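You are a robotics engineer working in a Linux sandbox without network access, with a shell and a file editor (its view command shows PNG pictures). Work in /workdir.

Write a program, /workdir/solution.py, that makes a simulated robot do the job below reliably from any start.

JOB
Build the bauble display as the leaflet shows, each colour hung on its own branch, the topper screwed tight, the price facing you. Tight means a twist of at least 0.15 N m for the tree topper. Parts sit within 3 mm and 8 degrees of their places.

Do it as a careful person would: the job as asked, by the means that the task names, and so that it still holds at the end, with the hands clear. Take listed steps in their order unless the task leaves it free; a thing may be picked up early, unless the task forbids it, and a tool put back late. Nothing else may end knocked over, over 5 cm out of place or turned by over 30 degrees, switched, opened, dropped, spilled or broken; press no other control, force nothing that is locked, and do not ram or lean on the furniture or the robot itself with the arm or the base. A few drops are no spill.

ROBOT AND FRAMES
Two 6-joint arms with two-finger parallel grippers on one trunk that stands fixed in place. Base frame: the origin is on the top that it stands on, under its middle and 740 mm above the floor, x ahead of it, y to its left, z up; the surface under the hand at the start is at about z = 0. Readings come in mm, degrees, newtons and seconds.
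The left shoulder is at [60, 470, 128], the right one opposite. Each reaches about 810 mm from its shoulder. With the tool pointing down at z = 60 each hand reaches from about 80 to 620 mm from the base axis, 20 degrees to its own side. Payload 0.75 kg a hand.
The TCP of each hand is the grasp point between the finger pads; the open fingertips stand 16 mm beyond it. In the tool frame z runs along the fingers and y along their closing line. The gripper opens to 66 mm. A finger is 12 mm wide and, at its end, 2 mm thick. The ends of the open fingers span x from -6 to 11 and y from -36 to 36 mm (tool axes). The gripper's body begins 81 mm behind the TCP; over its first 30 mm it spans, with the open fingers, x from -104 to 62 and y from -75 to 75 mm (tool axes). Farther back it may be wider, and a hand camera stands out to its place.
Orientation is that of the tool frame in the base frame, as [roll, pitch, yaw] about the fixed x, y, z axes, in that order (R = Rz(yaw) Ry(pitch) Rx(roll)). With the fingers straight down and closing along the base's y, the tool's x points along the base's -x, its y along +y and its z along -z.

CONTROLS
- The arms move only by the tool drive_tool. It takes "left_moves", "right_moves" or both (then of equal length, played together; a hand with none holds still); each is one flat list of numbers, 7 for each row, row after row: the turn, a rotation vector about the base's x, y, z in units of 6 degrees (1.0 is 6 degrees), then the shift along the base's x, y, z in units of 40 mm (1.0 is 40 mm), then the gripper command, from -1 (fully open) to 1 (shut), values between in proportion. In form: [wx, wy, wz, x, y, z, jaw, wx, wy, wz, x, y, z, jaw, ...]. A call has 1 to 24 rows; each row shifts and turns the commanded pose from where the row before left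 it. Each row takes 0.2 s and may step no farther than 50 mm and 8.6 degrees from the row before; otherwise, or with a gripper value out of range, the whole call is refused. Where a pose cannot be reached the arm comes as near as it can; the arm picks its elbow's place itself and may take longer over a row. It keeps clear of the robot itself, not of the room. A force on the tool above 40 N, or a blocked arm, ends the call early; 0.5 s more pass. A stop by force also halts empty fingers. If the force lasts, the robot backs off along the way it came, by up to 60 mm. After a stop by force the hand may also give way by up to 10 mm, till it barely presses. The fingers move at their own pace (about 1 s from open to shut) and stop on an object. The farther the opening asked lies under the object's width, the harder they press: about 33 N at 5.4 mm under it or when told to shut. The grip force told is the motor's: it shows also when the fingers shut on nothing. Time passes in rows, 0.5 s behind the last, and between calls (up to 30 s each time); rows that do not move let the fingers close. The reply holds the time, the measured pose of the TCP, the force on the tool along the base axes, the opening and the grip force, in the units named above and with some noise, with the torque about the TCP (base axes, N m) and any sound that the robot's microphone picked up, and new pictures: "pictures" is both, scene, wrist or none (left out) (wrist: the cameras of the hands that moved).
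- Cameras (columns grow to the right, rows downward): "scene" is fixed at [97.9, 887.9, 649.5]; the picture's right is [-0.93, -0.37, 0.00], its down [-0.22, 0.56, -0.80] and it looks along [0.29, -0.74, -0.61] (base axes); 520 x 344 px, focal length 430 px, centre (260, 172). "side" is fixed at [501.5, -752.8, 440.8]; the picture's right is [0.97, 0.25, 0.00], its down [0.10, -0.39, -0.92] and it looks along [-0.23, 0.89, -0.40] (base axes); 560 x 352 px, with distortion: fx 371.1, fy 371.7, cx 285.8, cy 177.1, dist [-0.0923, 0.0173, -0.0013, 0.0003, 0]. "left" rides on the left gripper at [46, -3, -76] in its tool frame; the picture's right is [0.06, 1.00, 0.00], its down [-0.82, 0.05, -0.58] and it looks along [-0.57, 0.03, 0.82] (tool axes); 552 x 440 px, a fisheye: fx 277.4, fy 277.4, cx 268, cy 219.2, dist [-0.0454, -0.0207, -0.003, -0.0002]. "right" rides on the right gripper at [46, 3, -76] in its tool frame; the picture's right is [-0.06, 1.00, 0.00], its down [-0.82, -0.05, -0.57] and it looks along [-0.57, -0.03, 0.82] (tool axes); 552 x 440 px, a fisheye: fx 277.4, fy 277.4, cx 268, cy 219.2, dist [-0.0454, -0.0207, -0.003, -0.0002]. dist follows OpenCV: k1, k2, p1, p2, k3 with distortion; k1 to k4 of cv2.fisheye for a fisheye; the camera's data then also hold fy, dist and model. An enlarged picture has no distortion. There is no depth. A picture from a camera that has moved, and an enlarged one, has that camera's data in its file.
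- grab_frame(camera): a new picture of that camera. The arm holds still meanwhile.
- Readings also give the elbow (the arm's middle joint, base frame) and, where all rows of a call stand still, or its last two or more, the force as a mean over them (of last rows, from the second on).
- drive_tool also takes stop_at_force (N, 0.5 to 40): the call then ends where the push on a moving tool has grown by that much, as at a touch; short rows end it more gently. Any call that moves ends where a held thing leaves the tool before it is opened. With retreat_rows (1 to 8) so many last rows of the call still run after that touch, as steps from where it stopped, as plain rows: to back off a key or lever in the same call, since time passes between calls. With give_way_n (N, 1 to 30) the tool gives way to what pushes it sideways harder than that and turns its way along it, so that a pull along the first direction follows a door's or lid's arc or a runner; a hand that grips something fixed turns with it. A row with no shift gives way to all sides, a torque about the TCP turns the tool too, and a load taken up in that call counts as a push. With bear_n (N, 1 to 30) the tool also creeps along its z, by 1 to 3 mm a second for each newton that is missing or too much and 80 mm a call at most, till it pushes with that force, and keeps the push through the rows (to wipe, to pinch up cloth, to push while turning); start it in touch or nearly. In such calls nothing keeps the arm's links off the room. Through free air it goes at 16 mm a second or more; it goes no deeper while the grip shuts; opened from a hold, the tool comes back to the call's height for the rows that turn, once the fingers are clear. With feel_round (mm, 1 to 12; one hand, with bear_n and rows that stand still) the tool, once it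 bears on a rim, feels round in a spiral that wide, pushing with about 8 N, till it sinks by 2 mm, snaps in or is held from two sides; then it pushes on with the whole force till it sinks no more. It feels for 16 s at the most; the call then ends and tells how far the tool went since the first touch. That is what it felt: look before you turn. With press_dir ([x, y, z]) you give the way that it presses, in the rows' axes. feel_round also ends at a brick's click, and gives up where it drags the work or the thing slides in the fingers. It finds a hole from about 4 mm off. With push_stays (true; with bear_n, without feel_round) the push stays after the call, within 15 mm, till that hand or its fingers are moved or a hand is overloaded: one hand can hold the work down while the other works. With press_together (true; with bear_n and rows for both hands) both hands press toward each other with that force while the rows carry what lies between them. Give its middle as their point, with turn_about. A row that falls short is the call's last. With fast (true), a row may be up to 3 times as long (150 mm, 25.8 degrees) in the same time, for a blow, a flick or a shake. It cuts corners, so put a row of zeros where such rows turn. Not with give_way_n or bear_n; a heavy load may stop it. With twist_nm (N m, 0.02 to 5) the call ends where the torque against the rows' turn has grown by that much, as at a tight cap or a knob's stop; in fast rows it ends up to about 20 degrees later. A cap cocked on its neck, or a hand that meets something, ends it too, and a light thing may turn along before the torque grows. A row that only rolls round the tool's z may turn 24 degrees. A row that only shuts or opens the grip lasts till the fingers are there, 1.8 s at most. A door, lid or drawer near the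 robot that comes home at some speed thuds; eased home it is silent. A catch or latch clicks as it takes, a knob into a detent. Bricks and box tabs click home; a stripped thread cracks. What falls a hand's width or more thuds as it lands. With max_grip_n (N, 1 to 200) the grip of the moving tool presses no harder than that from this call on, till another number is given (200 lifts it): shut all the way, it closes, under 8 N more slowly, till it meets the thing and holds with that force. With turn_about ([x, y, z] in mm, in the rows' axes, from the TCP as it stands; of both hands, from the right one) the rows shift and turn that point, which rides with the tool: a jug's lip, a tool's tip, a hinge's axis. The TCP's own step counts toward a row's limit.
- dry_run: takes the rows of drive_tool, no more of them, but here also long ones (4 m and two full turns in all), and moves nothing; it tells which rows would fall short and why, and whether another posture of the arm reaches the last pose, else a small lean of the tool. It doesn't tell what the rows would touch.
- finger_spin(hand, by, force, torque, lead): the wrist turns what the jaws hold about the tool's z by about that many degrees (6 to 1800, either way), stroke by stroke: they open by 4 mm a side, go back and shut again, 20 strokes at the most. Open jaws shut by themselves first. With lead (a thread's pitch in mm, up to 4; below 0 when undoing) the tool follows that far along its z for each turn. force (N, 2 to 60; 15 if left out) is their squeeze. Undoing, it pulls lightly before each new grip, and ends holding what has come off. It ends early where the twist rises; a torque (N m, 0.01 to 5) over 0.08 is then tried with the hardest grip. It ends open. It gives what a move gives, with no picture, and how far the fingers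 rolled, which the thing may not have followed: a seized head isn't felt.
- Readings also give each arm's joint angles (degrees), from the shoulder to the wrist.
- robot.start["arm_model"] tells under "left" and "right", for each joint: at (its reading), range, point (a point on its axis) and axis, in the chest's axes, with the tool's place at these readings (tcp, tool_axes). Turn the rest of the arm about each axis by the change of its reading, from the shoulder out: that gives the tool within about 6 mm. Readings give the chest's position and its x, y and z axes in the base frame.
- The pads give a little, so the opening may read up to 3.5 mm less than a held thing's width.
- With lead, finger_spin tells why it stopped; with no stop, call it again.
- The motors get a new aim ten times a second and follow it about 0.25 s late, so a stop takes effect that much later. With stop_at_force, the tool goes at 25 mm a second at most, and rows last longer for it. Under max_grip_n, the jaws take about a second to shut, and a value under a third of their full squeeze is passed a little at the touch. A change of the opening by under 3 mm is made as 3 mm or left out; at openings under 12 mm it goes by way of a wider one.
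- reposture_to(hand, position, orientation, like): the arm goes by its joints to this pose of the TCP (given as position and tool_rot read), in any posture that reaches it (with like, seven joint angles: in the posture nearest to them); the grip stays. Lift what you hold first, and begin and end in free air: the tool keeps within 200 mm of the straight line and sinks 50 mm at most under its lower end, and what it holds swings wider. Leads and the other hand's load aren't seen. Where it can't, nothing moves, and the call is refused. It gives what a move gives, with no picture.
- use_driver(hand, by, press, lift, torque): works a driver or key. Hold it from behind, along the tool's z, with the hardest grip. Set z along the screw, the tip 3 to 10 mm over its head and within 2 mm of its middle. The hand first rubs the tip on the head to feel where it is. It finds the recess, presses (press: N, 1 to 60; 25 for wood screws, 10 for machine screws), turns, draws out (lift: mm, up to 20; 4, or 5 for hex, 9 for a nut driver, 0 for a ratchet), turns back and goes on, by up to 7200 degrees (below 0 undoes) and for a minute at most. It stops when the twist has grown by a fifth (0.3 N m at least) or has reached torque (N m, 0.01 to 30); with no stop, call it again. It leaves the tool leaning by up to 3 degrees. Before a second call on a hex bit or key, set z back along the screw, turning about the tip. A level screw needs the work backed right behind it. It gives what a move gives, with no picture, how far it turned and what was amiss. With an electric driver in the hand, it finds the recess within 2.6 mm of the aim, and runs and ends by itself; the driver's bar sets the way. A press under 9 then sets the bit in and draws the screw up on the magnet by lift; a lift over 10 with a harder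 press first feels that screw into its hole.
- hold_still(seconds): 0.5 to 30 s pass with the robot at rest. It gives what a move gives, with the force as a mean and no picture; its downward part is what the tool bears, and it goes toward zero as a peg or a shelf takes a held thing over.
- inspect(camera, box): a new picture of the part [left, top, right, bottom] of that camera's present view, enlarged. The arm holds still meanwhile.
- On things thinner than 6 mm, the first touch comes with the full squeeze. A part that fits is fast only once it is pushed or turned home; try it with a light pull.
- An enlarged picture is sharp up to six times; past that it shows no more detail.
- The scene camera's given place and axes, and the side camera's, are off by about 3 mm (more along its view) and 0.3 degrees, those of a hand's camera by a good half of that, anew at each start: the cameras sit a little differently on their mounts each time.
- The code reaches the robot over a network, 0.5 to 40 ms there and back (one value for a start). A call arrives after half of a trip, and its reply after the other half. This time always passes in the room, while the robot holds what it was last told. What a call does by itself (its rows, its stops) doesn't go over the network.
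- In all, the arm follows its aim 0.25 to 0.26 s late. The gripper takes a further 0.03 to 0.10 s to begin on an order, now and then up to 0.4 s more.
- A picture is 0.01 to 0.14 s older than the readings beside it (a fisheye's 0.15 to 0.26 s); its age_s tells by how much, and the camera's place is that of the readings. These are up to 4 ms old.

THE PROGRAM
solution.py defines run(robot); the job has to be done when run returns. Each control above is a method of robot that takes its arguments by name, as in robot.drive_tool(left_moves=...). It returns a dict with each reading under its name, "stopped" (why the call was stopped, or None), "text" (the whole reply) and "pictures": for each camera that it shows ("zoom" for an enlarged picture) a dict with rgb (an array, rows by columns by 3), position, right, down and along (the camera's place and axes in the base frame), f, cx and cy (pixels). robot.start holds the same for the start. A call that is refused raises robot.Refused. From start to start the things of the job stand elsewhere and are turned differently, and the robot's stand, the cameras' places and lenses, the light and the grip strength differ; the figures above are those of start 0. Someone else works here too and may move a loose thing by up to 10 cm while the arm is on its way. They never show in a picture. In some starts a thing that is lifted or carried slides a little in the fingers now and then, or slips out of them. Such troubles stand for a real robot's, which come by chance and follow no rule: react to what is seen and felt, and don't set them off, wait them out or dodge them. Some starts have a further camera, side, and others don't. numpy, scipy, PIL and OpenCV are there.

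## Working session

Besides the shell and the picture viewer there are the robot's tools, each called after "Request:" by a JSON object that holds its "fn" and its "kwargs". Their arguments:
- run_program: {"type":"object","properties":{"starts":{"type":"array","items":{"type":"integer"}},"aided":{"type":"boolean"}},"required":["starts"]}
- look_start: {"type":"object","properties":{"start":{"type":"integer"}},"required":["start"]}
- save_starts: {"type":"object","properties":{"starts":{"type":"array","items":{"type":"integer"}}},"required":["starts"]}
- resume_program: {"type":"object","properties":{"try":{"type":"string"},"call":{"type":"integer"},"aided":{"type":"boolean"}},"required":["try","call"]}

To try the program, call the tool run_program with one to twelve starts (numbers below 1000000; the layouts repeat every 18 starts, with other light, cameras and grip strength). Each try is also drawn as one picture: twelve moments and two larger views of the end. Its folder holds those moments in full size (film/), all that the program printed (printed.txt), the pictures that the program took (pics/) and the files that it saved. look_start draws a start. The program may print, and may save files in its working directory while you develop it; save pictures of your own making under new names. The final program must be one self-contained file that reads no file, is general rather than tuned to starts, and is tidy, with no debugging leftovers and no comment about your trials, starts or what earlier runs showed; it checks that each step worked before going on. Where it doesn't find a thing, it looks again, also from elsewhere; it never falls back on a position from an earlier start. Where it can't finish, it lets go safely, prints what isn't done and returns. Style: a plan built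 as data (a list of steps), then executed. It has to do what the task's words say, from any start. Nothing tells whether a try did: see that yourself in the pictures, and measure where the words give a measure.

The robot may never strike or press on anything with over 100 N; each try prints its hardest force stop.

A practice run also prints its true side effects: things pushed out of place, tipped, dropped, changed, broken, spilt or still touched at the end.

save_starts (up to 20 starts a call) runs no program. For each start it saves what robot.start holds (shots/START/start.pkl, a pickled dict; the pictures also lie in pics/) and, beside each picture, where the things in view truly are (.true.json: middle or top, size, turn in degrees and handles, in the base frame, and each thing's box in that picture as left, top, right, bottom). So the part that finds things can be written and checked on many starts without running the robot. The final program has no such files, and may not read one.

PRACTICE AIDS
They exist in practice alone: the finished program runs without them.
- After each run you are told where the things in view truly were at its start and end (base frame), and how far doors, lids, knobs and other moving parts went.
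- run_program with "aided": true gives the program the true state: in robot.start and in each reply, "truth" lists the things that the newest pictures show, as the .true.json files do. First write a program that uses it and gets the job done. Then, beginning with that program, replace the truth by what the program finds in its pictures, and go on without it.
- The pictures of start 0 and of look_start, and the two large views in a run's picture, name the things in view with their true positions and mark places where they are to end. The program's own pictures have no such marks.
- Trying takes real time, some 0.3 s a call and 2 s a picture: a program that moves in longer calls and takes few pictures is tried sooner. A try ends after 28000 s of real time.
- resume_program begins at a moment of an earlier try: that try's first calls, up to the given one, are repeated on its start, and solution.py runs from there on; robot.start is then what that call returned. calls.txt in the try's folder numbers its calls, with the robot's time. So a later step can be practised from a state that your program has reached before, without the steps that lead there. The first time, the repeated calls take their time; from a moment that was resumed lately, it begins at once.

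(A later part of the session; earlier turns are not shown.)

```bash
cd /workdir; ps aux | grep -v grep | grep -E "python|t96" ; ls -la /tmp/bash_jobs.1000/d57bcc9cc6c9/; cat /tmp/bash_jobs.1000/d57bcc9cc6c9/stderr; cat t96.py
```

```text
total 20
drwx------ 2 agent agent 4096 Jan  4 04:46 .
drwxr-xr-x 5 agent agent 4096 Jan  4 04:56 ..
-rw-r--r-- 1 agent agent    5 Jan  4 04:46 pid
-rw-r--r-- 1 agent agent    0 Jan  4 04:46 stderr
-rw-r--r-- 1 agent agent  162 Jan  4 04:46 stdout
-rw-r--r-- 1 agent agent  315 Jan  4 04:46 waiter
# recognition and base fits under raised exposure: t96.py SRC level...
import pickle,sys,glob,re,numpy as np,cv2
G={}; exec(compile(open(sys.argv[1]).read(),'s','exec'),G); globals().update({k:v for k,v in G.items() if not k.startswith("__")})
def level(rgb):
    x=rgb[::3,::3].reshape(-1,3)+1.0; u,v=np.log(x[:,0]/x[:,1]),np.log(x[:,2]/x[:,1]); p=(x[:,1]>60)&(abs(u)<.3)&(v>-.45)&(v<.1); return np.percentile(x[p,1],75)
def loader(run,L):
    P,X=pickle.load(open(run+'/pics.pkl','rb')); S,start=pickle.load(open(run+'/states.pkl','rb'))
    gain={c:(L/level(start['pictures'][c]['rgb']) if L else 1) for c in ('left','right')}; up=lambda im,c:np.clip(im*float(gain[c]),0,255).astype(np.uint8)
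    tint={c:table_tint(up(start['pictures'][c]['rgb'],c)) for c in gain}
    def pic(i):
        d,t,cam,cov,last=P[i]; c=last[1]; w=last[2 if c=='left' else 3]
        return Picture(dict(d,rgb=up(cv2.imdecode(d['rgb'],1),c)),tint[c],cam,[(fingers(round(w+1)).shapes,p,m) for p,m in cov[:1]])
    return P,X,S,pic
def f(a):
    run,L=a; P,X,S,pic=loader(run,L); R=S['ready']
    vb=[int(m[1]) for m in re.findall(r'(\d+) view base pic(\d+)',open(run+'/notes.txt').read()) if int(m[0])<=R['n']]
    sup=[fit_body([pic(i)],SLAB.shapes+POST.shapes,nudged(R['base'],np.array([4,-5,2,0,0,2.])),[20,20,20,4,4,4],slide=70,turns=range(-6,7,3),reaches=(14,10,6,4,2.5,2))[1].support[0] for i in vb]
    sv=[i for i in range(max(vb)+1,len(P)) if P[i][4][4]<=R['n']]
    things=[Thing(n,k) for n,k,c in KIT for _ in range(c)]; recognise([pic(i) for i in sv],things); bad=[]
    for t in things:
        if t.place is None: bad.append('-'+t.name)
        elif min(np.linalg.norm(t.place[:3,3]-x[0][:3,3]) for o,x in zip(things,R['things']) if o.name==t.name)>8: bad.append('!'+t.name)
    return '%s %d %d/%d %.2f %s'%(run[-5:],L,sum(s>.55 for s in sup),len(sup),np.mean(sup),','.join(bad))
if __name__=='__main__':
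    from multiprocessing import Pool
    runs=sorted(glob.glob('runs/053_*'))
    for L in map(int,sys.argv[2:]): print(' | '.join(Pool(2).map(f,[(r,L) for r in runs])),flush=True)
```

```bash
cd /workdir; cat src/c_vision.py
```

```text
# ---------------------------------------------------------------- pictures

def ramp(x, zero, one):
    return np.clip((x - zero) / (one - zero), 0, 1)


# How much a pixel looks like each material, from its redness u, blueness v and lightness l,
# all as logarithms and measured against the table top.
MATERIALS = {
    "brass": lambda u, v, l: ramp(v, -0.27, -0.5) * ramp(u, -0.05, 0.08) * ramp(u, 0.9, 0.7),
    "near brass": lambda u, v, l: ramp(cv2.GaussianBlur(MATERIALS["brass"](u, v, l), (0, 0), 5), 0, 0.3),
    "green": lambda u, v, l: ramp(u, -0.05, -0.25) * ramp(v, 0.1, -0.03),
    "brown": lambda u, v, l: (ramp(u, 0.04, 0.11) * ramp(u, 0.55, 0.4) * ramp(u + v, -0.08, -0.02) * ramp(v, 0.08, 0.0)
                              * ramp(l, -0.1, -0.4)),
    "wood": lambda u, v, l: ramp(u, 0.03, 0.09) * ramp(u, 0.45, 0.3) * ramp(v, -0.06, -0.15) * ramp(v, -0.55, -0.4) * ramp(l, -0.7, -0.3),
    "bead": lambda u, v, l: ramp(u, 0.03, 0.09) * ramp(u, 0.45, 0.3) * ramp(v, -0.06, -0.15) * ramp(v, -0.55, -0.4) * ramp(l, -1.6, -1.1),
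    "marble": lambda u, v, l: ramp(l + 3 * v, -0.2, 0.5) * ramp(np.abs(u), 0.1, 0.05),
    "red": lambda u, v, l: ramp(u, 0.45, 0.75) * ramp(v - 0.2 * u, 0.08, -0.04),
    "pink": lambda u, v, l: ramp(u, 0.2, 0.4) * ramp(v - 0.2 * u, -0.04, 0.08),
    "blue": lambda u, v, l: ramp(u, -0.05, -0.25) * ramp(v, 0.05, 0.2),
    "gold": lambda u, v, l: ramp(u, -0.05, 0.0) * ramp(u, 0.14, 0.09) * ramp(v, -0.03, -0.07) * ramp(v, -0.4, -0.3) * ramp(l, -1.2, -0.8),
    "plywood": lambda u, v, l: ramp(u, 0.04, 0.12) * ramp(u, 0.6, 0.45) * ramp(v, -0.03, -0.12) * ramp(v, -0.55, -0.4),
    "reddish": lambda u, v, l: ramp(u, 0.3, 0.55),
    "mirror": lambda u, v, l: np.maximum(ramp(u, 0.5, 0.7), ramp(u, -0.1, -0.3) * ramp(v, 0.05, 0.2)),
    "dark": lambda u, v, l: ramp(l, 0.2, -2.0),
}


def table_tint(rgb):
    """The colour of the table and the wall, which fill most of a wide picture."""
    c = rgb[::3, ::3].reshape(-1, 3) + 1.0
    u, v = np.log(c[:, 0] / c[:, 1]), np.log(c[:, 2] / c[:, 1])
    plain = (c[:, 1] > 60) & (c.max(1) < 248) & (np.abs(u) < 0.3) & (v > -0.45) & (v < 0.1)
    return np.exp([np.median(u[plain]), 0, np.median(v[plain])])


def hues(colour, blown):
    """The redness, blueness and lightness of each pixel. A yellowish pixel whose red or green is blown out is warmer than it shows."""
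    red, green, blue = np.log(colour + 6).transpose(2, 0, 1)
    u, v = red - green, blue - green
    v += 0.6 * blown[..., 1] * np.minimum(v, 0)
    u += blown[..., 0] * np.maximum(np.clip(-0.6 * v, 0, 0.2) - u, 0)
    plain = (np.abs(u) < 0.04) & (np.abs(v) < 0.04) & (green > np.log(70))
    return u, v, green - (np.median(green[plain]) if plain.mean() > 0.05 else np.log(140))


def sample(image, uv):
    xy = np.ascontiguousarray(uv, np.float32).reshape(-1, uv.shape[-2], 2)
    out = [cv2.remap(image, xy[k:k + 30000], None, cv2.INTER_LINEAR, borderMode=cv2.BORDER_REPLICATE) for k in range(0, len(xy), 30000)]
    return np.concatenate(out).reshape(uv.shape[:-1] + image.shape[2:])


def camera_pose(data):
    axes = np.array([data["right"], data["down"], data["along"]], float).T
    return pose(data["position"], Rotation.from_matrix(axes).as_matrix())


def in_sight(eye, points, cover):
    """Which of some points an eye sees past some cover, given as (shapes, place, margin)."""
    clear = np.ones(len(points), bool)
    for shapes, place, margin in cover:
        back = inverse(place)
        there = carry(back, points)
        for shape in shapes:
            clear[clear] = ~shape.hides(carry(back, eye), there[clear], margin)
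    return clear


class Picture:
    """A picture with its lens, its camera's pose, and what of the robot covers part of it."""

    def __init__(self, data, tint, camera=None, cover=()):
        self.camera, self.cover = camera_pose(data) if camera is None else camera, list(cover)
        self.f, self.centre = data["f"], np.array([data["cx"], data["cy"]]) - 0.5
        self.dist = data["dist"] if data.get("model") == "fisheye" else None
        rgb = cv2.GaussianBlur(data["rgb"].astype(np.float32), (0, 0), 0.7)
        self.colour, self.size = rgb / tint.astype(np.float32), np.array(rgb.shape[1::-1])
        blown = ramp(rgb, 243, 252)
        self.features = hues(self.colour, blown)
        # Pale wood may be blown out to white altogether.
        self.maps = {"wood": np.maximum(MATERIALS["wood"](*self.features), blown[..., 1]).astype(np.float32)}
        self.unclaimed = np.ones(rgb.shape[:2], np.float32)

    def material(self, name):
        if name not in self.maps:
            self.maps[name] = MATERIALS[name](*self.features).astype(np.float32)
        return self.maps[name]

    def bent(self, angle):
        return angle * (1 + sum(k * angle ** (2 * i + 2) for i, k in enumerate(self.dist)))

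    def project(self, points):
        """Pixels of points given in the camera's frame."""
        if self.dist is None:
            return self.centre + self.f * points[:, :2] / np.maximum(points[:, 2:], 1e-3)
        r = np.linalg.norm(points[:, :2], axis=1, keepdims=True) + 1e-9
        return self.centre + self.f * points[:, :2] / r * self.bent(np.minimum(np.arctan2(r, points[:, 2:]), 1.3))

    def shows(self, points, border=4):
        uv = self.project(points)
        return (unit(points)[:, 2] > 0.5) & np.all((uv > border) & (uv < self.size - 1 - border), axis=1)

    def share_in_view(self, points):
        """The share of some points of the room that lie in the picture, clear of the robot."""
        points = carry(inverse(self.camera), points)
        return (self.shows(points) & in_sight(np.zeros(3), points, self.cover)).mean()

    def claim(self, shapes, place):
        """Marks the pixels of a thing that has been found, so that they don't count for another."""
        seen = inverse(self.camera) @ place
        for shape in shapes:
            points = carry(seen, shape.outline(inverse(seen)[:3, 3], 4.0)[0])
            if len(points) > 2 and points[:, 2].min() > 20:
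                hull = cv2.convexHull(np.round(self.project(points)).astype(np.int32))
                cv2.fillConvexPoly(self.unclaimed, hull, 0)
                cv2.polylines(self.unclaimed, [hull], True, 0, 7)


# ---------------------------------------------------------------- fitting shapes to pictures

class Outline:
    """Points on the edges of a body that a picture should show."""

    def __init__(self, picture, shapes, place, others, gap=4.0):
        eye = inverse(place)[:3, 3]
        parts, names = [], []
        for shape in shapes:
            if shape.material is None:
                continue
            spacing = max(0.15, gap * np.linalg.norm(shape.a.reshape(-1, 3).mean(0) - eye) / picture.f)
            points, tangents, out, rim = shape.outline(eye, spacing)
            keep = picture.shows(carry(place, points))
            for other in shapes:
                if other is not shape and keep.any():
                    beyond = (rim[keep, None] & (other.material == shape.material)) * (points[keep] - eye)
                    keep[keep] = ~other.hides(eye, points[keep] + beyond, -0.05)
            parts.append(np.c_[points, tangents, out, rim][keep])
            names += [shape.material] * int(keep.sum())
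        table = np.vstack(parts)
        keep = in_sight(np.zeros(3), carry(place, table[:, :3]), others)
        table, self.names = table[keep], np.array(names)[keep]
        self.picture, self.points, self.rim = picture, table[:, :3], table[:, 9] > 0
        self.uv = self.pixels(place)
        self.tolerance = np.clip(0.3 * picture.f / np.linalg.norm(self.points - eye, axis=1), 1, 2)
        along = unit(self.pixels(place, 0.05 * table[:, 3:6]) - self.uv)
        self.normals = along[:, ::-1] * [1, -1]
        self.normals *= np.where(((self.pixels(place, 0.05 * table[:, 6:9]) - self.uv) * self.normals).sum(1) < 0, -1, 1)[:, None]

    def pixels(self, place, offset=0.0):
        return self.picture.project(carry(place, self.points + offset))

    def edges(self, reach):
        """For each point the offset of the likeliest edge along its normal, and a weight."""
        steps = np.arange(-reach - 3, reach + 3.1, 0.5)
        uv = self.uv[:, None] + steps[:, None] * self.normals[:, None]
        side = self.normals[:, None, ::-1] * [1.2, -1.2]
        colour = sum(sample(self.picture.colour, uv + k * side) for k in (-1, 0, 1)) / 3
        change = np.linalg.norm(colour[:, 2:] - colour[:, :-2], axis=2)
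        slope, level = change[:, 4:-4], colour[:, 6:-6].mean(2) + 25
        peak = (slope[:, 1:-1] >= slope[:, :-2]) & (slope[:, 1:-1] > slope[:, 2:])
        trust = ramp(slope[:, 1:-1] / level, 0.015, 0.09) * peak
        for name in set(self.names):
            rows = self.names == name
            m = sample(self.picture.material(name), uv[rows])
            inner, outer = m[:, 2:-10], m[:, 10:-2]
            if name in ("dark", "marble"):
                trust[rows] *= ramp(inner - outer, 0.0, 0.1)
            elif name == "plywood":
                trust[rows] *= 0.3 + 0.7 * inner
            elif name == "mirror":
                trust[rows] = (ramp((slope[:, 1:-1] - change[:, 10:]) / level, 0.01, 0.06) * peak)[rows] * (1 - 0.9 * outer)
            else:
                trust[rows] *= np.where(self.rim[rows, None], 0.15 * inner + 0.85 * ramp(inner - outer, 0, 0.4), np.minimum(inner, outer))
        offsets = steps[6:-6]
        score = trust * np.exp(-0.8 * (offsets / reach) ** 2) * (slope[:, 1:-1] / (slope.max(1, keepdims=True) + 1e-6)) ** 0.3
        rows, best = np.arange(len(score)), score.argmax(1)
        a, b, c = slope[rows, best], slope[rows, best + 1], slope[rows, best + 2]
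        return offsets[best] + 0.25 * np.clip((c - a) / (2 * b - a - c + 1e-6), -1, 1), trust[rows, best]

    def slide(self, reach, turns=(0,)):
        """The shift and turn in the picture that best lays the outline on its materials."""
        blur = max(1.5, reach / 16)
        grid = np.array(list(product(np.arange(-reach, reach + 1, blur), repeat=2)))
        chosen = np.flatnonzero(self.rim)[::max(1, int(self.rim.sum()) // 150)]
        middle, best = self.uv.mean(0), (-np.inf, self.uv)
        slopes = {}
        for name in set(self.names[chosen]):
            smooth = cv2.GaussianBlur(self.picture.material(name), (0, 0), blur)
            slopes[name] = np.dstack(np.gradient(smooth)[::-1])
        for angle in turns:
            R = rot_z(angle)[:2, :2]
            uv, score = middle + (self.uv - middle) @ R.T, np.zeros(len(grid))
            for name, slope in slopes.items():
                rows = chosen[self.names[chosen] == name]
                score -= (sample(slope, uv[rows] + grid[:, None]) * (self.normals[rows] @ R.T)).sum((1, 2))
            score *= 1 - 0.15 * (grid ** 2).sum(1) / reach ** 2
            if score.max() > best[0]:
                best = (score.max(), uv + grid[score.argmax()])
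        return best[1]


class Fit:
    """Finds the numbers x for which layout(x) explains some pictures.

    layout(x) lists, for each picture, (picture, targets, cover): targets are (shapes, place) pairs to
    be matched, cover are (shapes, place, margin) that may hide them; a place is in the camera's frame.
    """

    def __init__(self, layout, spread, start=0.0, slide=0, turns=(0,), reaches=(10, 6, 4, 2.5, 2)):
        spread = np.asarray(spread, float)
        self.layout, self.prior = layout, np.linalg.inv(spread) if spread.ndim == 2 else np.diag(spread ** -2.0)
        self.x, self.information = np.zeros(len(spread)) + start, self.prior
        self.support, self.counts = [], []
        if slide:
            outlines, slopes = self.linear()
            for outline, J in zip(outlines, slopes):
                if outline.rim.sum() > 10:
                    moved = (outline.slide(slide, turns) - outline.uv).ravel()
                    A, w = J.reshape(-1, len(self.x)), 3.0 / len(J)
                    self.information = self.information + w * A.T @ A
                    self.x = self.x + np.linalg.solve(self.information, w * A.T @ (moved - A @ self.x))
        for reach in reaches:
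            self.refine(reach)

    def places(self, x):
        return [place for _, targets, _ in self.layout(x) for _, place in targets]

    def linear(self):
        outlines = [Outline(picture, shapes, place, [(s, p, 0.3) for k, (s, p) in enumerate(targets) if k != i] + list(cover))
                    for picture, targets, cover in self.layout(self.x) for i, (shapes, place) in enumerate(targets)]
        varied = [self.places(self.x + 0.01 * e) for e in np.eye(len(self.x))]
        return outlines, [np.stack([o.pixels(v[k]) - o.uv for v in varied], axis=2) / 0.01 for k, o in enumerate(outlines)]

    def refine(self, reach):
        self.outlines, slopes = self.linear()
        self.counts = [len(o.uv) for o in self.outlines]
        self.support = [0.0] * len(self.counts)
        if not sum(self.counts):
            return
        A = np.vstack([np.einsum("nk,nkx->nx", o.normals, J) for o, J in zip(self.outlines, slopes)])
        offsets, trust = np.hstack([o.edges(reach) for o in self.outlines if len(o.uv)])
        step = np.zeros(len(self.x))
        for scale in np.geomspace(reach, max(0.5, reach / 5), 6):
            w = trust / (1 + ((offsets - A @ step) / scale) ** 2) ** 2 / max(1.5, reach / 2) ** 2
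            self.information = self.prior + (A.T * w) @ A
            step = np.linalg.solve(self.information, (A.T * w) @ offsets - self.prior @ self.x)
        self.x = self.x + step
        self.found = (np.abs(offsets - A @ step) < np.hstack([o.tolerance for o in self.outlines])) & (trust > 0.25)
        self.support = [part.mean() if len(part) else 0.0 for part in np.split(self.found, np.cumsum(self.counts)[:-1])]


def fit_body(pictures, shapes, place, spread, cover=(), **options):
    """The pose near a guess at which some shapes lie on their edges in some pictures."""
    eyes = [inverse(picture.camera) for picture in pictures]
    hidden = [picture.cover + [(other, eye @ at, 0.5) for other, at in cover] for picture, eye in zip(pictures, eyes)]
    fit = Fit(lambda x: [(picture, [(shapes, eye @ nudged(place, x))], others) for picture, eye, others in zip(pictures, eyes, hidden)],
              spread, **options)
    return nudged(place, fit.x), fit


def best_fit(pictures, shapes, place, spread, cover, slide, enough, turns=(0,)):
    """Like fit_body, but where too little of the outline is found it tries again from farther off."""
    fits = []
    for options in (dict(), dict(slide=slide / 2, turns=turns), dict(slide=slide, turns=turns)):
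        fits.append(fit_body(pictures, shapes, place, spread, cover, reaches=(14, 10, 6, 4, 2.5, 2), **options))
        if min(fits[-1][1].support) > enough:
            break
    return max(fits, key=lambda found: np.dot(found[1].support, found[1].counts))


def likeness(picture, probes, places):
    """For each of some poses, how well a part's probes show their materials."""
    seen, score = inverse(picture.camera) @ places, 1.0
    for material, share, points in probes:
        points = (points @ seen[:, :3, :3].transpose(0, 2, 1) + seen[:, None, :3, 3]).reshape(-1, 3)
        values = sample(picture.material(material) * picture.unclaimed, picture.project(points).reshape(len(places), -1, 2))
        score = score * (values * picture.shows(points).reshape(values.shape)).mean(1) / share
    return score


def sightings(picture, probes, rests, spots, most):
    """The likeliest poses of a part that rests in one of some ways at one of some spots."""
    material, _, points = probes[0]
    places = np.tile(rests[0], (len(spots), 1, 1))
    places[:, :2, 3] += spots
    core = carry(inverse(rests[0]), ring(5, 0, 5) + [0, 0, carry(rests[0], points)[:, 2].mean()])
    spots = spots[likeness(picture, [(material, 1, core)], places) > 0.1]
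    if not len(spots):
        return []
    places = np.tile(np.array(rests), (len(spots), 1, 1, 1))
    places[:, :, :2, 3] += spots[:, None]
    places = places.reshape(-1, 4, 4)
    score = np.hstack([likeness(picture, probes, part) for part in np.array_split(places, 1 + len(places) // 20000)])
    found = []
    while score.max() > 0.35 and len(found) < most:
        near = np.linalg.norm(places[:, :2, 3] - places[score.argmax(), :2, 3], axis=1) < 20
        best = np.flatnonzero(near & (score > 0.93 * score.max()))
        found.append(places[best[np.linalg.norm(places[best, :2, 3] - places[best, :2, 3].mean(0), axis=1).argmin()]])
        score[near] = 0
    return found
```

```bash
cd /workdir; cat src/f_cell.py
```

```text
# ---------------------------------------------------------------- the robot at its table

TRUNK = Body([Rod((0, 0, 0), (0, 0, 900), 50)])
LEAFLET = Body([Solid([(x + 0.53 * z, y, z) for x in (518, 700) for y in (-140, 400) for z in (0, 280)])], 40)
MIDDLE, TALLEST = np.array([380.0, 100.0, 0.0]), 95.0
UNSURVEYED = Body([block((200, -800, 0), (800, -340, 88))], 40)
PARKED = {"left": pose((230, 400, 260), pointing(-20, 10)), "right": pose((230, -280, 250), pointing(20, 10))}
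SURVEY = {"left": [((360, 410), 0), ((340, 400), -55), ((230, 220), -50), ((400, 280), -30), ((290, 60), -55), ((450, 50), -60)],
          "right": [((290, -190), 45), ((460, -200), 50), ((400, -90), 75), ((330, 30), 65)]}
FRINGE = {"left": [((110, 120), -90), ((100, 290), -90), ((180, 500), 0)], "right": [((120, -130), 90)]}


class Cell:
    def __init__(self, robot):
        self.robot, self.reply = robot, robot.start
        self.left, self.right = Arm(self, "left"), Arm(self, "right")
        self.things = [Thing(name, kind) for name, kind, count in KIT for _ in range(count)]
        self.base, self.leaflet = None, pose()
        cameras = robot.start["pictures"]
        self.fixed = sorted({"scene", "side"} & set(cameras), key=lambda name: np.linalg.norm(cameras[name]["position"] - MIDDLE))

    def call(self, control, **arguments):
        try:
            reply = getattr(self.robot, control)(**arguments)
        except self.robot.Refused as refusal:
            raise Trouble("the robot has refused a call: %s" % refusal) from refusal
        if "left_position" in reply:
            self.reply = reply
            for arm in (self.left, self.right):
                arm.read = read_joints(arm.side, reply)
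        return reply

    def loose(self, name):
        """The things of some name that are still to be fitted, the nearest to the left arm first."""
        things = [thing for thing in self.things if thing.name == name and thing.seat is None and thing.place is not None]
        return sorted(things, key=lambda thing: np.linalg.norm(thing.place[:3, 3] - SHOULDER["left"]))

    def fitted(self, name):
        return next(thing for thing in self.things if thing.name == name and thing.seat is not None)

    def room(self, arm, without=(), floor=0.0):
        """As long as a thing is lost, the whole table counts as covered with things."""
        other = self.right if arm is self.left else self.left
        clouds = [TRUNK.cloud] + ([] if other in without else [other.cloud()])
        clouds += [thing.body.cloud_at(thing.place) for thing in self.things
                   if thing.place is not None and thing not in without]
        slabs = [(LEAFLET, self.leaflet), (UNSURVEYED, pose())]
        if self.base is not None:
            slabs += [] if SLAB in without else [(SLAB, self.base)]
            clouds += [] if POST in without else [POST.cloud_at(self.base)]
        return Room(TALLEST if any(thing.lost for thing in self.things) else floor, slabs, clouds)

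    def go_and_see(self, arm, point, distances, azimuths, tilts, spare=25, above=0.1):
        """Takes the first of some views of a point that the arm can get to, and opens empty fingers out of the way."""
        room = self.room(arm)
        for azimuth, distance, tilt in product(azimuths, distances, tilts):
            tool = arm.view(point, distance, azimuth, tilt, above)
            if arm.spare([tool], room, WIDEST, arm.load) > spare:
                arm.travel(tool, room)
                if not arm.held and arm.opening < WIDEST:
                    arm.open_to(WIDEST)
                return True
        return False

    def rise(self):
        """Lifts both hands straight up, above the post if they can."""
        for arm in (self.left, self.right):
            lifts = [z for z in np.arange(10, STUD_TOP + 45 - arm.tool[2, 3], 10)
                     if arm.straight(arm.tool, shifted(arm.tool, [0, 0, z + 15]), arm.q)]
            if lifts:
                arm.move(shifted(arm.tool, [0, 0, lifts[-1]]), 25)

    def park(self, arm):
        if np.linalg.norm(difference(arm.tool, PARKED[arm.side])) > 15:
            arm.travel(PARKED[arm.side], self.room(arm))

    def move_base(self, place):
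        """Stands the base, with all that has been fitted to it, at a new place."""
        self.base = upright(*place[:2, 3], 0, heading(place[:, 0]))
        for thing in self.things:
            if thing.seat is not None:
                thing.place = self.base @ thing.seat

    def seat(self, thing):
        """Notes that a thing has got to its goal."""
        thing.seat, thing.place, thing.goal, thing.tried = thing.goal, self.base @ thing.goal, None, []

    def base_in(self, picture, yaw):
        """The base's pose, turned by about some yaw, from a wide picture: the post is a tall line on a white block."""
        feet = np.array(list(product(np.arange(200, 560, 3.0), np.arange(-200, 400, 3.0), [0])))
        clad = max([BASE_TOP] + [thing.seat[2, 3] + thing.kind.half for thing in self.things if thing.seat is not None and thing.kind.half])

        def seen(materials, points):
            uv = picture.project(carry(inverse(picture.camera), (feet[:, None] + points).reshape(-1, 3)))
            return sample(cv2.GaussianBlur(sum(map(picture.material, materials)), (0, 0), 1.0), uv.reshape(len(feet), -1, 2))

        line = np.linspace((0, 0, 35), (0, 0, 280), 30)
        post = np.where(line[:, 2] > clad, seen(["brass"], line), seen(["brown", "green"], line)).mean(1)
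        foot = feet[(post * (0.2 + seen(["marble"], ring(50, BASE_TOP, 12)).mean(1))).argmax()]
        shapes = SLAB.shapes + (POST.shapes if clad == BASE_TOP else [])
        fits = [fit_body([picture], shapes, upright(*foot, yaw + more), [8, 8, 3, 0.3, 0.3, 10], slide=10) for more in range(-45, 45, 15)]
        place, fit = max(fits, key=lambda found: found[1].support[0])
        note("base in", fit, place[:2, 3], heading(place[:, 0]))
        return upright(*place[:2, 3], 0, yaw + wrap(heading(place[:, 0]) - yaw, 90)) if fit.support[0] > 0.4 else None

    def spot_base(self, cameras):
        """The base's rough pose from the first of some cameras that shows it, or None."""
        for camera in cameras:
            data = self.call("grab_frame", camera=camera)["pictures"][camera]
            place = self.base_in(Picture(data, table_tint(data["rgb"])), -90 if self.base is None else heading(self.base[:, 0]))
            if place is not None:
                return place

    def view_base(self, arm, turns, tilt, spread, spare=25, margin=45):
        """Looks at the base from one of some sides. Tells the picture, the base's pose in it and the fit, or None."""
        azimuths = heading(self.base[:3, 3] - SHOULDER[arm.side]) + np.array(turns)
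        if not self.go_and_see(arm, carry(self.base, (0, 0, 130)), (310, 350, 280, 400), azimuths, (tilt, tilt / 2), spare):
            return None
        picture = arm.zoom(carry(self.base, np.vstack([rectangle(65, 65, 0), rectangle(65, 65, BASE_TOP), [(0, 0, STUD_TOP)]])), margin)
        cover = [(thing.body.shapes, thing.place) for thing in self.things if thing.seat is not None]
        cover += [(arm.held.body.shapes, arm.tool @ arm.held.in_hand)] if arm.held else []
        seen, fit = fit_body([picture], SLAB.shapes + POST.shapes, self.base, spread, cover,
                             slide=70, turns=range(-6, 7, 3), reaches=(14, 10, 6, 4, 2.5, 2))
        note("view base", [picture], fit, difference(seen, self.base))
        return (picture, seen, fit) if fit.support[0] > 0.55 else None

    def follow_base(self):
        """Finds the base anew, as it may have been moved."""
        rough = self.spot_base(self.fixed)
        if rough is not None and np.linalg.norm(difference(rough, self.base) * [1, 1, 0, 0, 0, 3]) > 35:
            self.move_base(rough)
        for turned, tilt in ((-30, 10), (30, 30), (0, 20)):
            view = self.view_base(self.left, (turned, turned / 2), tilt, [20, 20, 1.5, 0.3, 0.3, 6])
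            if view:
                return self.move_base(view[1])
            for picture in self.overview(self.left, self.base[:2, 3], heading(self.base[:3, 3] - SHOULDER["left"]) + turned, 260):
                rough = self.base_in(picture, heading(self.base[:, 0]))
                self.move_base(self.base if rough is None else rough)
        raise Trouble("the base is nowhere to be seen")

    def calibrate(self, arm, turns, rough):
        """Has an arm look at the base from some sides, with some tilts."""
        arm.calibrate_mount()
        for turned, tilt in turns:
            view = self.view_base(arm, turned * np.array([1, 0.8, 0.6, 0.4]), tilt, [20, 20, 20, 4, 4, 4],
                                  25 if arm.views else 33, 20 if len(arm.views) > 1 else 45)
            if view is None:
                continue
            picture, seen, fit = view
            doubt = np.linalg.inv(fit.information) + np.diag([0.5] * 3 + [0.08] * 3) ** 2
            arm.views.append((arm.read, picture.camera, seen, np.linalg.cholesky(np.linalg.inv(doubt)).T))
            self.adjust(rough)
        if len(arm.views) < 3:
            raise Trouble("the %s camera does not see the base well" % arm.side)

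    def adjust(self, rough):
        """Finds the base's place near a rough one, and both arms' joint offsets and camera mounts, from all their views."""
        spread = np.r_[12, 12, 5, np.tile(np.repeat([3.0, 0.7, 0.2], [6, 3, 3]), 2)]

        def adopt(x):
            self.base = nudged(rough, np.r_[x[:2], 0, 0, 0, x[2]])
            for arm, part in zip((self.left, self.right), np.split(x[3:].copy(), 2)):
                arm.offsets, arm.mount = part[:6], nudged(arm.seen_mount, part[6:])

        def misses(x):
            adopt(x)
            return np.hstack([self.left.misses(self.base), self.right.misses(self.base), x / spread])

        adopt(least_squares(misses, np.zeros(len(spread)), loss="soft_l1", f_scale=2.5).x)

    def cover(self, camera, thing, place):
        """What may stand between a camera and a thing at some place."""
        sight = Rod(camera[:3, 3], place[:3, 3], 70)
        bodies = [(other.body, other.place) for other in self.things if other.place is not None and other is not thing]
        bodies += [(arm.held.body, arm.tool @ arm.held.in_hand) for arm in (self.left, self.right) if arm.held not in (None, thing)]
        bodies += [(POST, self.base), (SLAB, self.base)]
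        return [(body.shapes, at) for body, at in bodies if sight.distance(body.cloud_at(at)[:, :3]).min() < 0]

    def overview(self, arm, spot, azimuth, radius=150):
        """A wide picture of the table round a spot, as a list that is empty where the arm can't get there."""
        point = np.array([*spot, 20.0])
        if not self.go_and_see(arm, point, (340, 300, 380), azimuth + np.array([0, -15, 15, -30, 30]), (0, 12), 20, 0.28):
            return []
        return [arm.zoom(point + np.vstack([ring(radius, 0, 8), ring(60, 80, 8)]), 2)]

    def survey(self, arm, turned=0, fringe=False):
        views = SURVEY[arm.side] + (FRINGE[arm.side] if fringe else [])
        return [picture for spot, azimuth in views for picture in self.overview(arm, spot, azimuth + turned)]

    def forget_table(self):
        """Has the parts on the bare table looked for anew: a thing that was moved may have pushed them, and lie in their places."""
        for thing in self.things:
            if thing.seat is None and thing.goal is None and not isinstance(thing.kind, (Bauble, Tag)):
                thing.place = None

    def find_all(self, pictures, fallen=False):
        """Finds every loose thing whose place isn't known, with more views as long as one is missing."""
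        more = product((25, -25, 0), (self.left, self.right))
        while True:
            recognise(pictures, self.things, fallen=fallen)
            missing = [thing.name for thing in self.things if thing.lost]
            if not missing:
                return
            turned, arm = next(more, (None, None))
            if arm is None:
                raise Lost("not found: " + ", ".join(missing))
            if turned < 0 and arm is self.left:
                self.forget_table()
            pictures = self.survey(arm, turned, fallen)
            self.park(arm)

    def prepare(self):
        """Calibrates both arms on the base and finds all the parts. The leaflet can stand no nearer than the tray's far edge."""
        for thing in self.things:
            thing.place = None
        self.left.views, self.right.views = [], []
        self.rise()
        self.base = rough = self.spot_base(self.fixed + ["left", "right"])
        if rough is None:
            raise Trouble("the base is nowhere to be seen")
        self.park(self.right)
        self.calibrate(self.left, [(0, 20), (-45, 5), (-40, 30), (45, 30), (50, 5)], rough)
        self.park(self.left)
        self.calibrate(self.right, [(0, 20), (-35, 25), (35, 5), (30, 35), (-15, 35)], rough)
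        pictures = []
        for arm in (self.right, self.left):
            pictures += self.survey(arm)
            self.park(arm)
        self.find_all(pictures)
        for thing in self.things:
            thing.home = thing.place
        self.leaflet = pose((max(0, self.loose("price tag")[0].place[0, 3] + 40 - LEAFLET.low[0]), 0, 0))

    def find_again(self, thing, arm, spot):
        """Looks for a thing that isn't where it was: first round a spot, then everywhere."""
        thing.place = thing.seat = thing.goal = None
        for turned in (0, 40, -40):
            if thing.lost:
                recognise(self.overview(arm, spot[:2], heading(spot - SHOULDER[arm.side]) + turned, 190), self.things, fallen=True)
        if thing.lost:
            self.park(arm)
            self.find_all([], fallen=True)
        note("FOUND", thing.name, thing.place[:3, 3], lean(thing.place))
        if isinstance(thing.kind, Bauble) or lean(thing.place) > 3:
            self.study(thing)

    def study(self, thing):
        """Finds how high a thing lies and how it is turned, which may be any way, from two close views."""
        arm, centre, pictures = self.left, thing.place[:3, 3], []
        for turned in (20, -20):
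            azimuths = heading(centre - SHOULDER["left"]) + turned * np.array([1, 2, 3, 0.4])
            if self.go_and_see(arm, centre, (200, 250, 300, 360), azimuths, (0, 20), 12, 0.25):
                pictures.append(arm.zoom(centre + np.vstack([ring(70, -15, 8), ring(40, 60, 8)]), 5))
        cover = [part for picture in pictures for part in self.cover(picture.camera, thing, thing.place)]
        if pictures and isinstance(thing.kind, Bauble):
            thing.place = fit_hook(pictures, thing, cover)
        elif pictures:
            thing.place = best_fit(pictures, thing.body.shapes, thing.place, [6, 6, 8, 3, 3, 10], cover, 40, 0.75)[0]
        note("study", pictures, thing.place[:3, 3], lean(thing.place))

    def match(self, picture, thing, place, spread, doubt, turns=(0,), least=0.55):
        """The pose of a thing that lies within some millimetres of a guess, or None where too little of its outline shows."""
        scale = picture.f / np.linalg.norm(place[:3, 3] - picture.camera[:3, 3])
        found, fit = fit_body([picture], thing.body.shapes, place, spread, self.cover(picture.camera, thing, place),
                              slide=doubt * scale * (doubt > 2), turns=turns, reaches=(14, 10, 6, 4, 2.5, 2))
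        note("match", thing.name, picture, fit, found, place, spread, doubt)
        return found if fit.counts[0] > 15 and fit.support[0] > least * thing.kind.crisp else None

    def close_up(self, arm, thing, place, also=()):
        near = thing.body.cloud[:, :3]
        points = carry(place, near[np.linalg.norm(near, axis=1) < 85])
        return arm.zoom(np.vstack([points, points.mean(0) + ring(35, 0, 4), *also]), 25)

    def see(self, arm, thing, doubt=10.0):
        """Renews the place of a thing from where the arm stands. Tells whether it is there."""
        found = self.match(self.close_up(arm, thing, thing.place), thing, thing.place, [doubt / 2, doubt / 2, 2, 0.8, 0.8, doubt], doubt)
        if found is not None:
            thing.place = found
        return found is not None

    def miss_of(self, thing, seat, turns=(0, 40, -40)):
        """Goes and sees how far a thing is off a seat on the base. Tells None where it isn't there."""
        arm, place = self.left, self.base @ seat
        for turned in turns:
            azimuths = heading(self.base[:3, 1]) + turned + np.array([0, -15, 15, -30, 30])
            if self.go_and_see(arm, carry(place, (0, 0, 20)), (180, 210, 240, 280), azimuths, (20, 10, 40), 12, 0.2):
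                found = self.match(self.close_up(arm, thing, place), thing, place, [3, 3, 3, 6, 6, 3], 8, range(-16, 17, 4))
                if found is not None:
                    return difference(found, place)

    def see_in_hand(self, arm, picture=None):
        """Renews the pose of the held thing, which can slide and swivel between the pads. Tells whether it is there."""
        thing, tool, pad = arm.held, arm.tool, pose(PAD)
        slip = difference(inverse(pad) @ thing.in_hand @ arm.grip.tool @ pad, pose()) * [1, 0, 1, 0, 1, 0]
        place = tool @ nudged(pad, slip) @ inverse(arm.grip.tool @ pad)
        picture = picture or self.close_up(arm, thing, place)
        for slide, doubt, least in ((thing.kind.slide, 0, 0.9), (3, 0, 0.7), (3, 12, 0.6), (3, 0, 0.4)):
            found = self.match(picture, thing, place, play(place, tool @ pad, [slide, 0.4, slide, 0.8, 4, 0.8]), doubt, least=least)
            if found is not None:
                thing.in_hand = inverse(tool) @ found
                return True
        return False
```

```bash
cd /workdir; cat src/h_post.py src/j_topper.py src/y_plan.py
```

```text
# ---------------------------------------------------------------- onto the post

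# Where the stud is felt for after each look at it: millimetres ahead of the hand, and to its side.
SEARCH = [[(0, 0), (0, 0)], [(0, 0), (1.6, 0), (-1.6, 0)], [(0, 1.6), (0, -1.6), (3.5, 0), (-3.5, 0)], [(0, 0), (0, 3.5), (0, -3.5)]]


def above_stud(thing, base, yaw, height, in_hand=None):
    """The tool's pose that has the held thing on the post's axis, its underside at a height over the stud."""
    return base @ upright(0, 0, STUD_TOP + height + thing.kind.half, yaw) @ inverse(thing.in_hand if in_hand is None else in_hand)


def choose_yaw(cell, thing, seat, in_hand, extra=(0,)):
    """The turn about the post at which the left hand has most room from the stud down to the seat, or None."""
    arm, room, rated = cell.left, cell.room(cell.left, [thing]), []
    for symmetry in thing.kind.symmetries:
        yaw = heading((seat @ symmetry)[:, 0])
        heights = np.linspace(10, seat[2, 3] - thing.kind.half - STUD_TOP, 5)
        tools = [above_stud(thing, cell.base, yaw + more, height, in_hand) for height in heights for more in extra]
        gap = arm.spare(tools + [backed(tools[-1], 45)], room, arm.grip.opening)
        if gap > 0:
            rated.append((min(gap, 12) - max(strain(arm, tool) for tool in tools), yaw))
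    return max(rated)[1] if rated else None


def sight(cell, tools, points):
    """Pictures of the held thing and of some points, from some poses of the left hand, with the thing's pose renewed."""
    arm, thing, pictures, seen = cell.left, cell.left.held, [], []
    for tool in tools:
        arm.move(tool(thing)) if pictures else arm.travel(tool(thing), cell.room(arm))
        pictures.append(cell.close_up(arm, thing, arm.tool @ thing.in_hand, [points]))
        seen.append(cell.see_in_hand(arm, pictures[-1]))
        pictures[-1].cover.append((thing.body.shapes, inverse(arm.mount) @ thing.in_hand, 0.5))
    if not (arm.pinches() and any(seen)):
        raise BadGrip(arm)
    return pictures


def sight_post(cell, yaw):
    """The base's pose as the left hand finds it by the post's top, from either side of it."""
    tools = [lambda thing, aside=aside: above_stud(thing, cell.base, yaw, 10) @ pose((0, aside, 0)) for aside in (18, -18)]
    pictures = sight(cell, tools, carry(cell.base, [(0, 0, POST_TOP - 35)]))
    top, fitted = pose((0, 0, POST_TOP)), [(other.body.shapes, other.place) for other in cell.things if other.seat is not None]
    base, fit = best_fit(pictures, POST.shapes, cell.base, play(cell.base, cell.base @ top, [4, 4, 2, 0.4, 0.4, 0.5]), fitted, 60, 0.8)
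    note("post", pictures, fit, base @ top, cell.base @ top)
    if np.mean(fit.support) < 0.45:
        raise Trouble("the post is not where it was")
    return base


def try_stud(arm, base, yaw, depth):
    """Lowers the held thing over the stud. Tells whether it went on; if not, it is lifted again."""
    thing = arm.held
    mouth = carry(thing.in_hand, (0, 0, -thing.kind.half))
    arm.move(above_stud(thing, base, yaw, 8), 6)
    arm.settle(above_stud(thing, base, yaw, 3), mouth, 1.2)
    arm.move(above_stud(thing, base, yaw, -depth), 3, free=False, rest=1)
    note("stud", carry(inverse(base) @ arm.tool, mouth) - [0, 0, STUD_TOP], arm.cell.reply["left_contact_force"])
    if carry(inverse(base) @ arm.tool, mouth)[2] < STUD_TOP - 0.45 * depth:
        return True
    arm.move(above_stud(thing, base, yaw, 14), 5, free=False)
    return False


def onto_stud(cell, name, seat, depth):
    """Fetches a part and lowers it some way over the stud. Tells the part, its turn, and the base's pose as it was found."""
    arm, thing = cell.left, fetch(cell, name)
    yaw = choose_yaw(cell, thing, seat, thing.in_hand)
    if yaw is None:
        raise BadGrip(arm)
    thing.goal = upright(0, 0, seat[2, 3], yaw)
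    for offsets in SEARCH:
        seen = sight_post(cell, yaw)
        for ahead, aside in offsets:
            base = shifted(seen, rot_z(heading(arm.tool[:, 2])) @ (ahead, aside, 0))
            if try_stud(arm, base, yaw, depth):
                return thing, yaw, base
    raise Trouble("the %s does not go onto the stud" % name)


def slide_on(cell, name, seat):
    """Puts a sleeve or a branch on the post and carries it down to its seat."""
    arm = cell.left
    thing, yaw, base = onto_stud(cell, name, seat, 10)

    def lag(height, turned):
        tool = above_stud(thing, base, yaw + turned, height)
        arm.move(tool, 4, free=False, rest=1)
        note("down", height, turned, difference(arm.tool, tool), cell.reply["left_contact_force"], cell.reply["stopped"])
        return arm.tool[2, 3] - tool[2, 3]

    bottom = seat[2, 3] - thing.kind.half - STUD_TOP + 1
    for height in np.linspace(max(bottom, -25), bottom, 2 + int((-25 - bottom) / 40)):
        if not any(lag(height, turned) < allowed for turned, allowed in ((0, 4), (2, 4), (-2, 4), (0, 7), (4, 7), (-4, 7), (0, 12))):
            raise Trouble("the %s sticks on the post" % name)
    let_go(arm, base @ thing.goal)
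    if not cell.see(arm, thing, 6) or abs(carry(inverse(base), thing.place[:3, 3])[2] - seat[2, 3]) > 4:
        raise Trouble("the %s is not on its seat" % name)
    cell.seat(thing)


def swing(arm, axis, start, end, stride, **options):
    """Takes a hand round an upright axis, with its grip, from one turn to another."""
    postures = [arm.q]
    for yaw in np.linspace(start, end, 2 + int(abs(end - start) / 8))[1:]:
        postures.append(arm.posture(axis @ upright(0, 0, 0, yaw) @ arm.grip.tool, postures[-1]))
        if postures[-1] is None:
            raise Trouble("the %s hand cannot reach round the post" % arm.side)
    arm.follow(postures[1:], stride, **options)


def overstretched(cell):
    """Whether the left arm would have to stretch to bring a bauble round the far ends of the lower branches."""
    ends = [end @ Bauble.grips[0].tool for end in (upright(155, 16, 75, -90), upright(16, 131, 125, 180))]
    return any(stretched(cell.left, cell.base @ upright(0, 0, 0, drift) @ end) for end in ends for drift in (0, -5))


def turn_base(cell, branch, by):
    """Turns the base by a branch's hub. The pads give, so it may follow only part of the way."""
    arm = cell.left
    arm.grip = choose_grip(cell, arm, branch, branch.kind.deep_grips)
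    if arm.grip is None:
        raise Trouble("there is no room to turn the base")
    arm.opening = arm.grip.opening
    arm.travel(backed(branch.place @ arm.grip.tool, 45), cell.room(arm))
    if not cell.see(arm, branch, 6):
        raise Trouble("the %s is not where it was" % branch.name)
    arm.settle(branch.place @ arm.grip.tool)
    arm.close()
    swing(arm, branch.place, 0, by, 4, free=False, rest=2)
    arm.drive([arm.trail.aim(arm.read)])
    note("turned", difference(arm.tool @ inverse(arm.grip.tool), branch.place), arm.width)
    arm.open_to(arm.grip.opening)
    arm.move(backed(arm.tool, 50), 10)
    arm.trace = []
    cell.move_base(cell.base @ upright(0, 0, 0, 0.7 * by))
    cell.follow_base()


def square_up(cell, name, most):
    """Where the base stands too far askew for the arm's reach, turns it toward the robot, by so many degrees at most."""
    goal = heading(cell.base[:, 0]) - np.clip(wrap(heading(cell.base[:, 0]) + 88), -most, most)
    for _ in range(4):
        by = wrap(goal - heading(cell.base[:, 0]))
        if abs(by) > 4 and overstretched(cell):
            turn_base(cell, cell.fitted(name), by + 3 * np.sign(by))


# ---------------------------------------------------------------- the topper

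STROKE, NOTCH, TIGHT = 90, 15, 0.32


def topper_gap(cell, thing):
    """Finds the tree anew by its top branch, and tells how high the topper stands over that."""
    arm, branch = cell.left, cell.fitted("shortest branch")
    picture = cell.close_up(arm, thing, thing.place, [branch.body.cloud_at(branch.place)[:, :3]])
    hub = cell.match(picture, branch, branch.place, [5, 5, 2, 0.5, 0.5, 8], 15, range(-20, 21, 4))
    if hub is None:
        raise Trouble("the tree is not where it was")
    cell.move_base(hub @ inverse(branch.seat))
    found = cell.match(picture, thing, hub @ pose((0, 0, branch.kind.half + 2.5)), [0.7, 0.7, 4, 1, 1, 0.1], 6, least=0.38)
    if found is None:
        raise Trouble("the topper is not on the stud")
    gap = carry(inverse(hub), found[:3, 3])[2] - branch.kind.half
    thing.place = cell.base @ pose((0, 0, POST_TOP + gap))
    return gap


def set_on_stud(cell, name, seat):
    """Stands the topper on the start of the stud's thread."""
    thing, _, base = onto_stud(cell, name, seat, 9)
    let_go(cell.left, base @ seat, 25)
    gap = topper_gap(cell, thing)
    note("gap", gap)
    if gap > 8:
        raise Trouble("the topper is not down on the stud")
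    cell.seat(thing)


def notches(cell, thing, start, press):
    """Turns the left hand clockwise, a notch at a time, and tells the turn and the twist that is read after each."""
    for yaw in start - np.arange(NOTCH, STROKE + 1, NOTCH):
        swing(cell.left, shifted(thing.place, [0, 0, -press]), yaw + NOTCH, yaw, 8, free=not press, rest=1)
        yield yaw, cell.reply["left_ft_torque"][2]


def stroke(cell, thing, start, friction):
    """Grips the topper and turns it, bearing down to steady the base. Tells the turn at the end and the twist there."""
    arm, twists = cell.left, []
    arm.close()
    for (yaw, reading), idle in zip(notches(cell, thing, start, 4.0), friction):
        twists.append(reading - idle)
        if twists[-1] > TIGHT or sum(twist > TIGHT / 2 for twist in twists) > 2:
            break
    note("stroke", np.array(twists) * 10, difference(arm.tool, thing.place @ upright(0, 0, 0, yaw) @ arm.grip.tool), arm.width)
    return yaw, twists[-1]


def tighten(cell, name, seat):
    """Screws the topper down, stroke by stroke, till it is tight. A stroke with open fingers tells the joints' own friction."""
    arm, thing = cell.left, cell.fitted(name)
    arm.grip = thing.kind.grips[0]
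    arm.opening, thing.place = arm.grip.opening, cell.base @ pose(thing.seat[:3, 3])
    start = choose_yaw(cell, thing, seat, inverse(arm.grip.tool), (0, -STROKE / 2, -STROKE))
    if start is None:
        raise Trouble("the left hand cannot reach round the topper")
    arm.travel(backed(thing.place @ upright(0, 0, 0, start) @ arm.grip.tool, 30), cell.room(arm))
    topper_gap(cell, thing)
    arm.settle(thing.place @ upright(0, 0, 0, start) @ arm.grip.tool)
    friction = [reading for _, reading in notches(cell, thing, start, 0.0)]
    yaw, enough = start - STROKE, TIGHT
    for _ in range(45):
        swing(arm, thing.place, yaw, start, 20)
        yaw, twist = stroke(cell, thing, start, friction)
        if twist > TIGHT and thing.place[2, 3] > POST_TOP + 2.5:
            swing(arm, thing.place, yaw, start, 10, free=False)
            yaw = start
        arm.drive([arm.trail.aim(arm.read)])
        arm.open_to(arm.grip.opening)
        before, gap = cell.base, topper_gap(cell, thing)
        turned = difference(cell.base, before)[5]
        note("gap", gap, difference(cell.base, before))
        start, yaw = start - turned, yaw - turned
        if twist > enough and gap < 1.8:
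            break
        if turned < -5:
            enough = max(0.2, enough - 0.06)
    else:
        raise Trouble("the topper does not get tight")
    arm.move(backed(arm.tool, 60), 10)
    arm.trace, thing.seat = [], seat
    cell.follow_base()


# ---------------------------------------------------------------- the plan

Step = namedtuple("Step", "words action part where")

PLAN = [
    Step("stand the price tag in the base, facing the robot", slot_in, "price tag", upright(0, -48, 22)),
    Step("slide on the long sleeve", slide_on, "long sleeve", upright(0, 0, 67.5)),
    Step("slide on the longest branch", slide_on, "longest branch", upright(0, 0, 112)),
    Step("square the base to the robot, if need be", square_up, "longest branch", 26),
    Step("slide on the first short sleeve", slide_on, "short sleeve", upright(0, 0, 137)),
    Step("slide on the long branch, crosswise", slide_on, "long branch", upright(0, 0, 162, 90)),
    Step("slide on the second short sleeve", slide_on, "short sleeve", upright(0, 0, 187)),
    Step("slide on the short branch", slide_on, "short branch", upright(0, 0, 212)),
    Step("slide on the third short sleeve", slide_on, "short sleeve", upright(0, 0, 237)),
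    Step("slide on the shortest branch, crosswise", slide_on, "shortest branch", upright(0, 0, 262, 90)),
    Step("set the topper on the stud", set_on_stud, "topper", upright(0, 0, POST_TOP + 4.5)),
    Step("screw the topper tight", tighten, "topper", upright(0, 0, POST_TOP)),
] + [
    Step(words % (colour, branch, x), action, colour + " bauble", (branch, side * x))
    for words, action in [("hang a %s bauble on the %s, %d mm from the post", hang),
                          ("see that a %s bauble still hangs on the %s, %d mm from the post", review)]
    for colour, branch, x in [("red", "longest branch", 65), ("red", "longest branch", 122), ("gold", "long branch", 98),
                              ("blue", "short branch", 74), ("pink", "shortest branch", 50)]
    for side in (1, -1)
]


def empty_hand(cell, arm):
    if arm.held:
        put_down(cell, arm)


def withdraw(cell):
    """Gets the hands out of close quarters. Tells where each thing that has left a hand did so."""
    spots = {}
    for arm in (cell.left, cell.right):
        if arm.held and arm.width < arm.pinch / 2:
            spots[arm.held] = arm.tool[:3, 3]
            arm.release(None)
        elif arm.grip and not arm.held:
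            arm.open_to(max(arm.opening, arm.grip.opening))
        arm.retrace()
    return spots


def recover(cell, troubles):
    """Brings the hands, and what is known of the things, back in order. Tells whether a part has got to its seat after all."""
    spots, seated = withdraw(cell), False
    empty_hand(cell, cell.right)
    cell.park(cell.right)
    cell.follow_base()
    if cell.left.held and (isinstance(troubles[-1], BadGrip) or len(troubles) > 1 or cell.left.grip not in cell.left.held.kind.grips):
        put_down(cell, cell.left)
    for thing in cell.things:
        if thing.in_hand is None and (thing.lost or thing.goal is not None):
            miss = None if thing.goal is None else cell.miss_of(thing, thing.goal)
            note("MISS", miss)
            if miss is not None and np.linalg.norm(miss[:2]) < 6 and abs(miss[2]) < 3 and np.linalg.norm(miss[3:5]) < 7:
                cell.seat(thing)
                seated = True
            else:
                cell.find_again(thing, cell.left, spots.get(thing, cell.base[:3, 3]))
    return seated


def carry_out(cell, step):
    """Does a step; where it goes wrong, puts things in order and tries again."""
    troubles = []
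    while len(troubles) < 6 and sum(isinstance(error, Lost) for error in troubles) < 2:
        try:
            if not (troubles and recover(cell, troubles)):
                step.action(cell, step.part, step.where)
            return
        except MISHAPS as error:
            troubles.append(error)
            print("%s: %s" % (step.words, error))
            note("TROUBLE", str(error), "" if isinstance(error, Trouble) else traceback.format_exc())
    raise Trouble("it has gone wrong too often")


def get_ready(cell):
    """Calibrates the arms and finds the parts; where that goes wrong, begins again."""
    for _ in range(3):
        try:
            return cell.prepare()
        except MISHAPS as error:
            print("look the table over:", error)
    raise Trouble("the kit cannot be made out")


def stand_clear(cell):
    """Puts down what is still held, and parks the hands."""
    chores = [(withdraw,)] + list(product((empty_hand, Cell.park), (cell.right, cell.left)))
    for chore, *arguments in chores:
        try:
            chore(cell, *arguments)
        except MISHAPS as error:
            print("stand clear:", error)


def build(cell, steps):
    try:
        get_ready(cell)
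        mark(cell, "ready")
        while steps:
            carry_out(cell, steps[0])
            steps.pop(0)
            mark(cell, "s%d" % (len(PLAN) - len(steps)))
    except Exception as error:
        print("Stopped:", error)
        note("STOPPED", traceback.format_exc())
    stand_clear(cell)
    for step in steps:
        print("Not done:", step.words)
```

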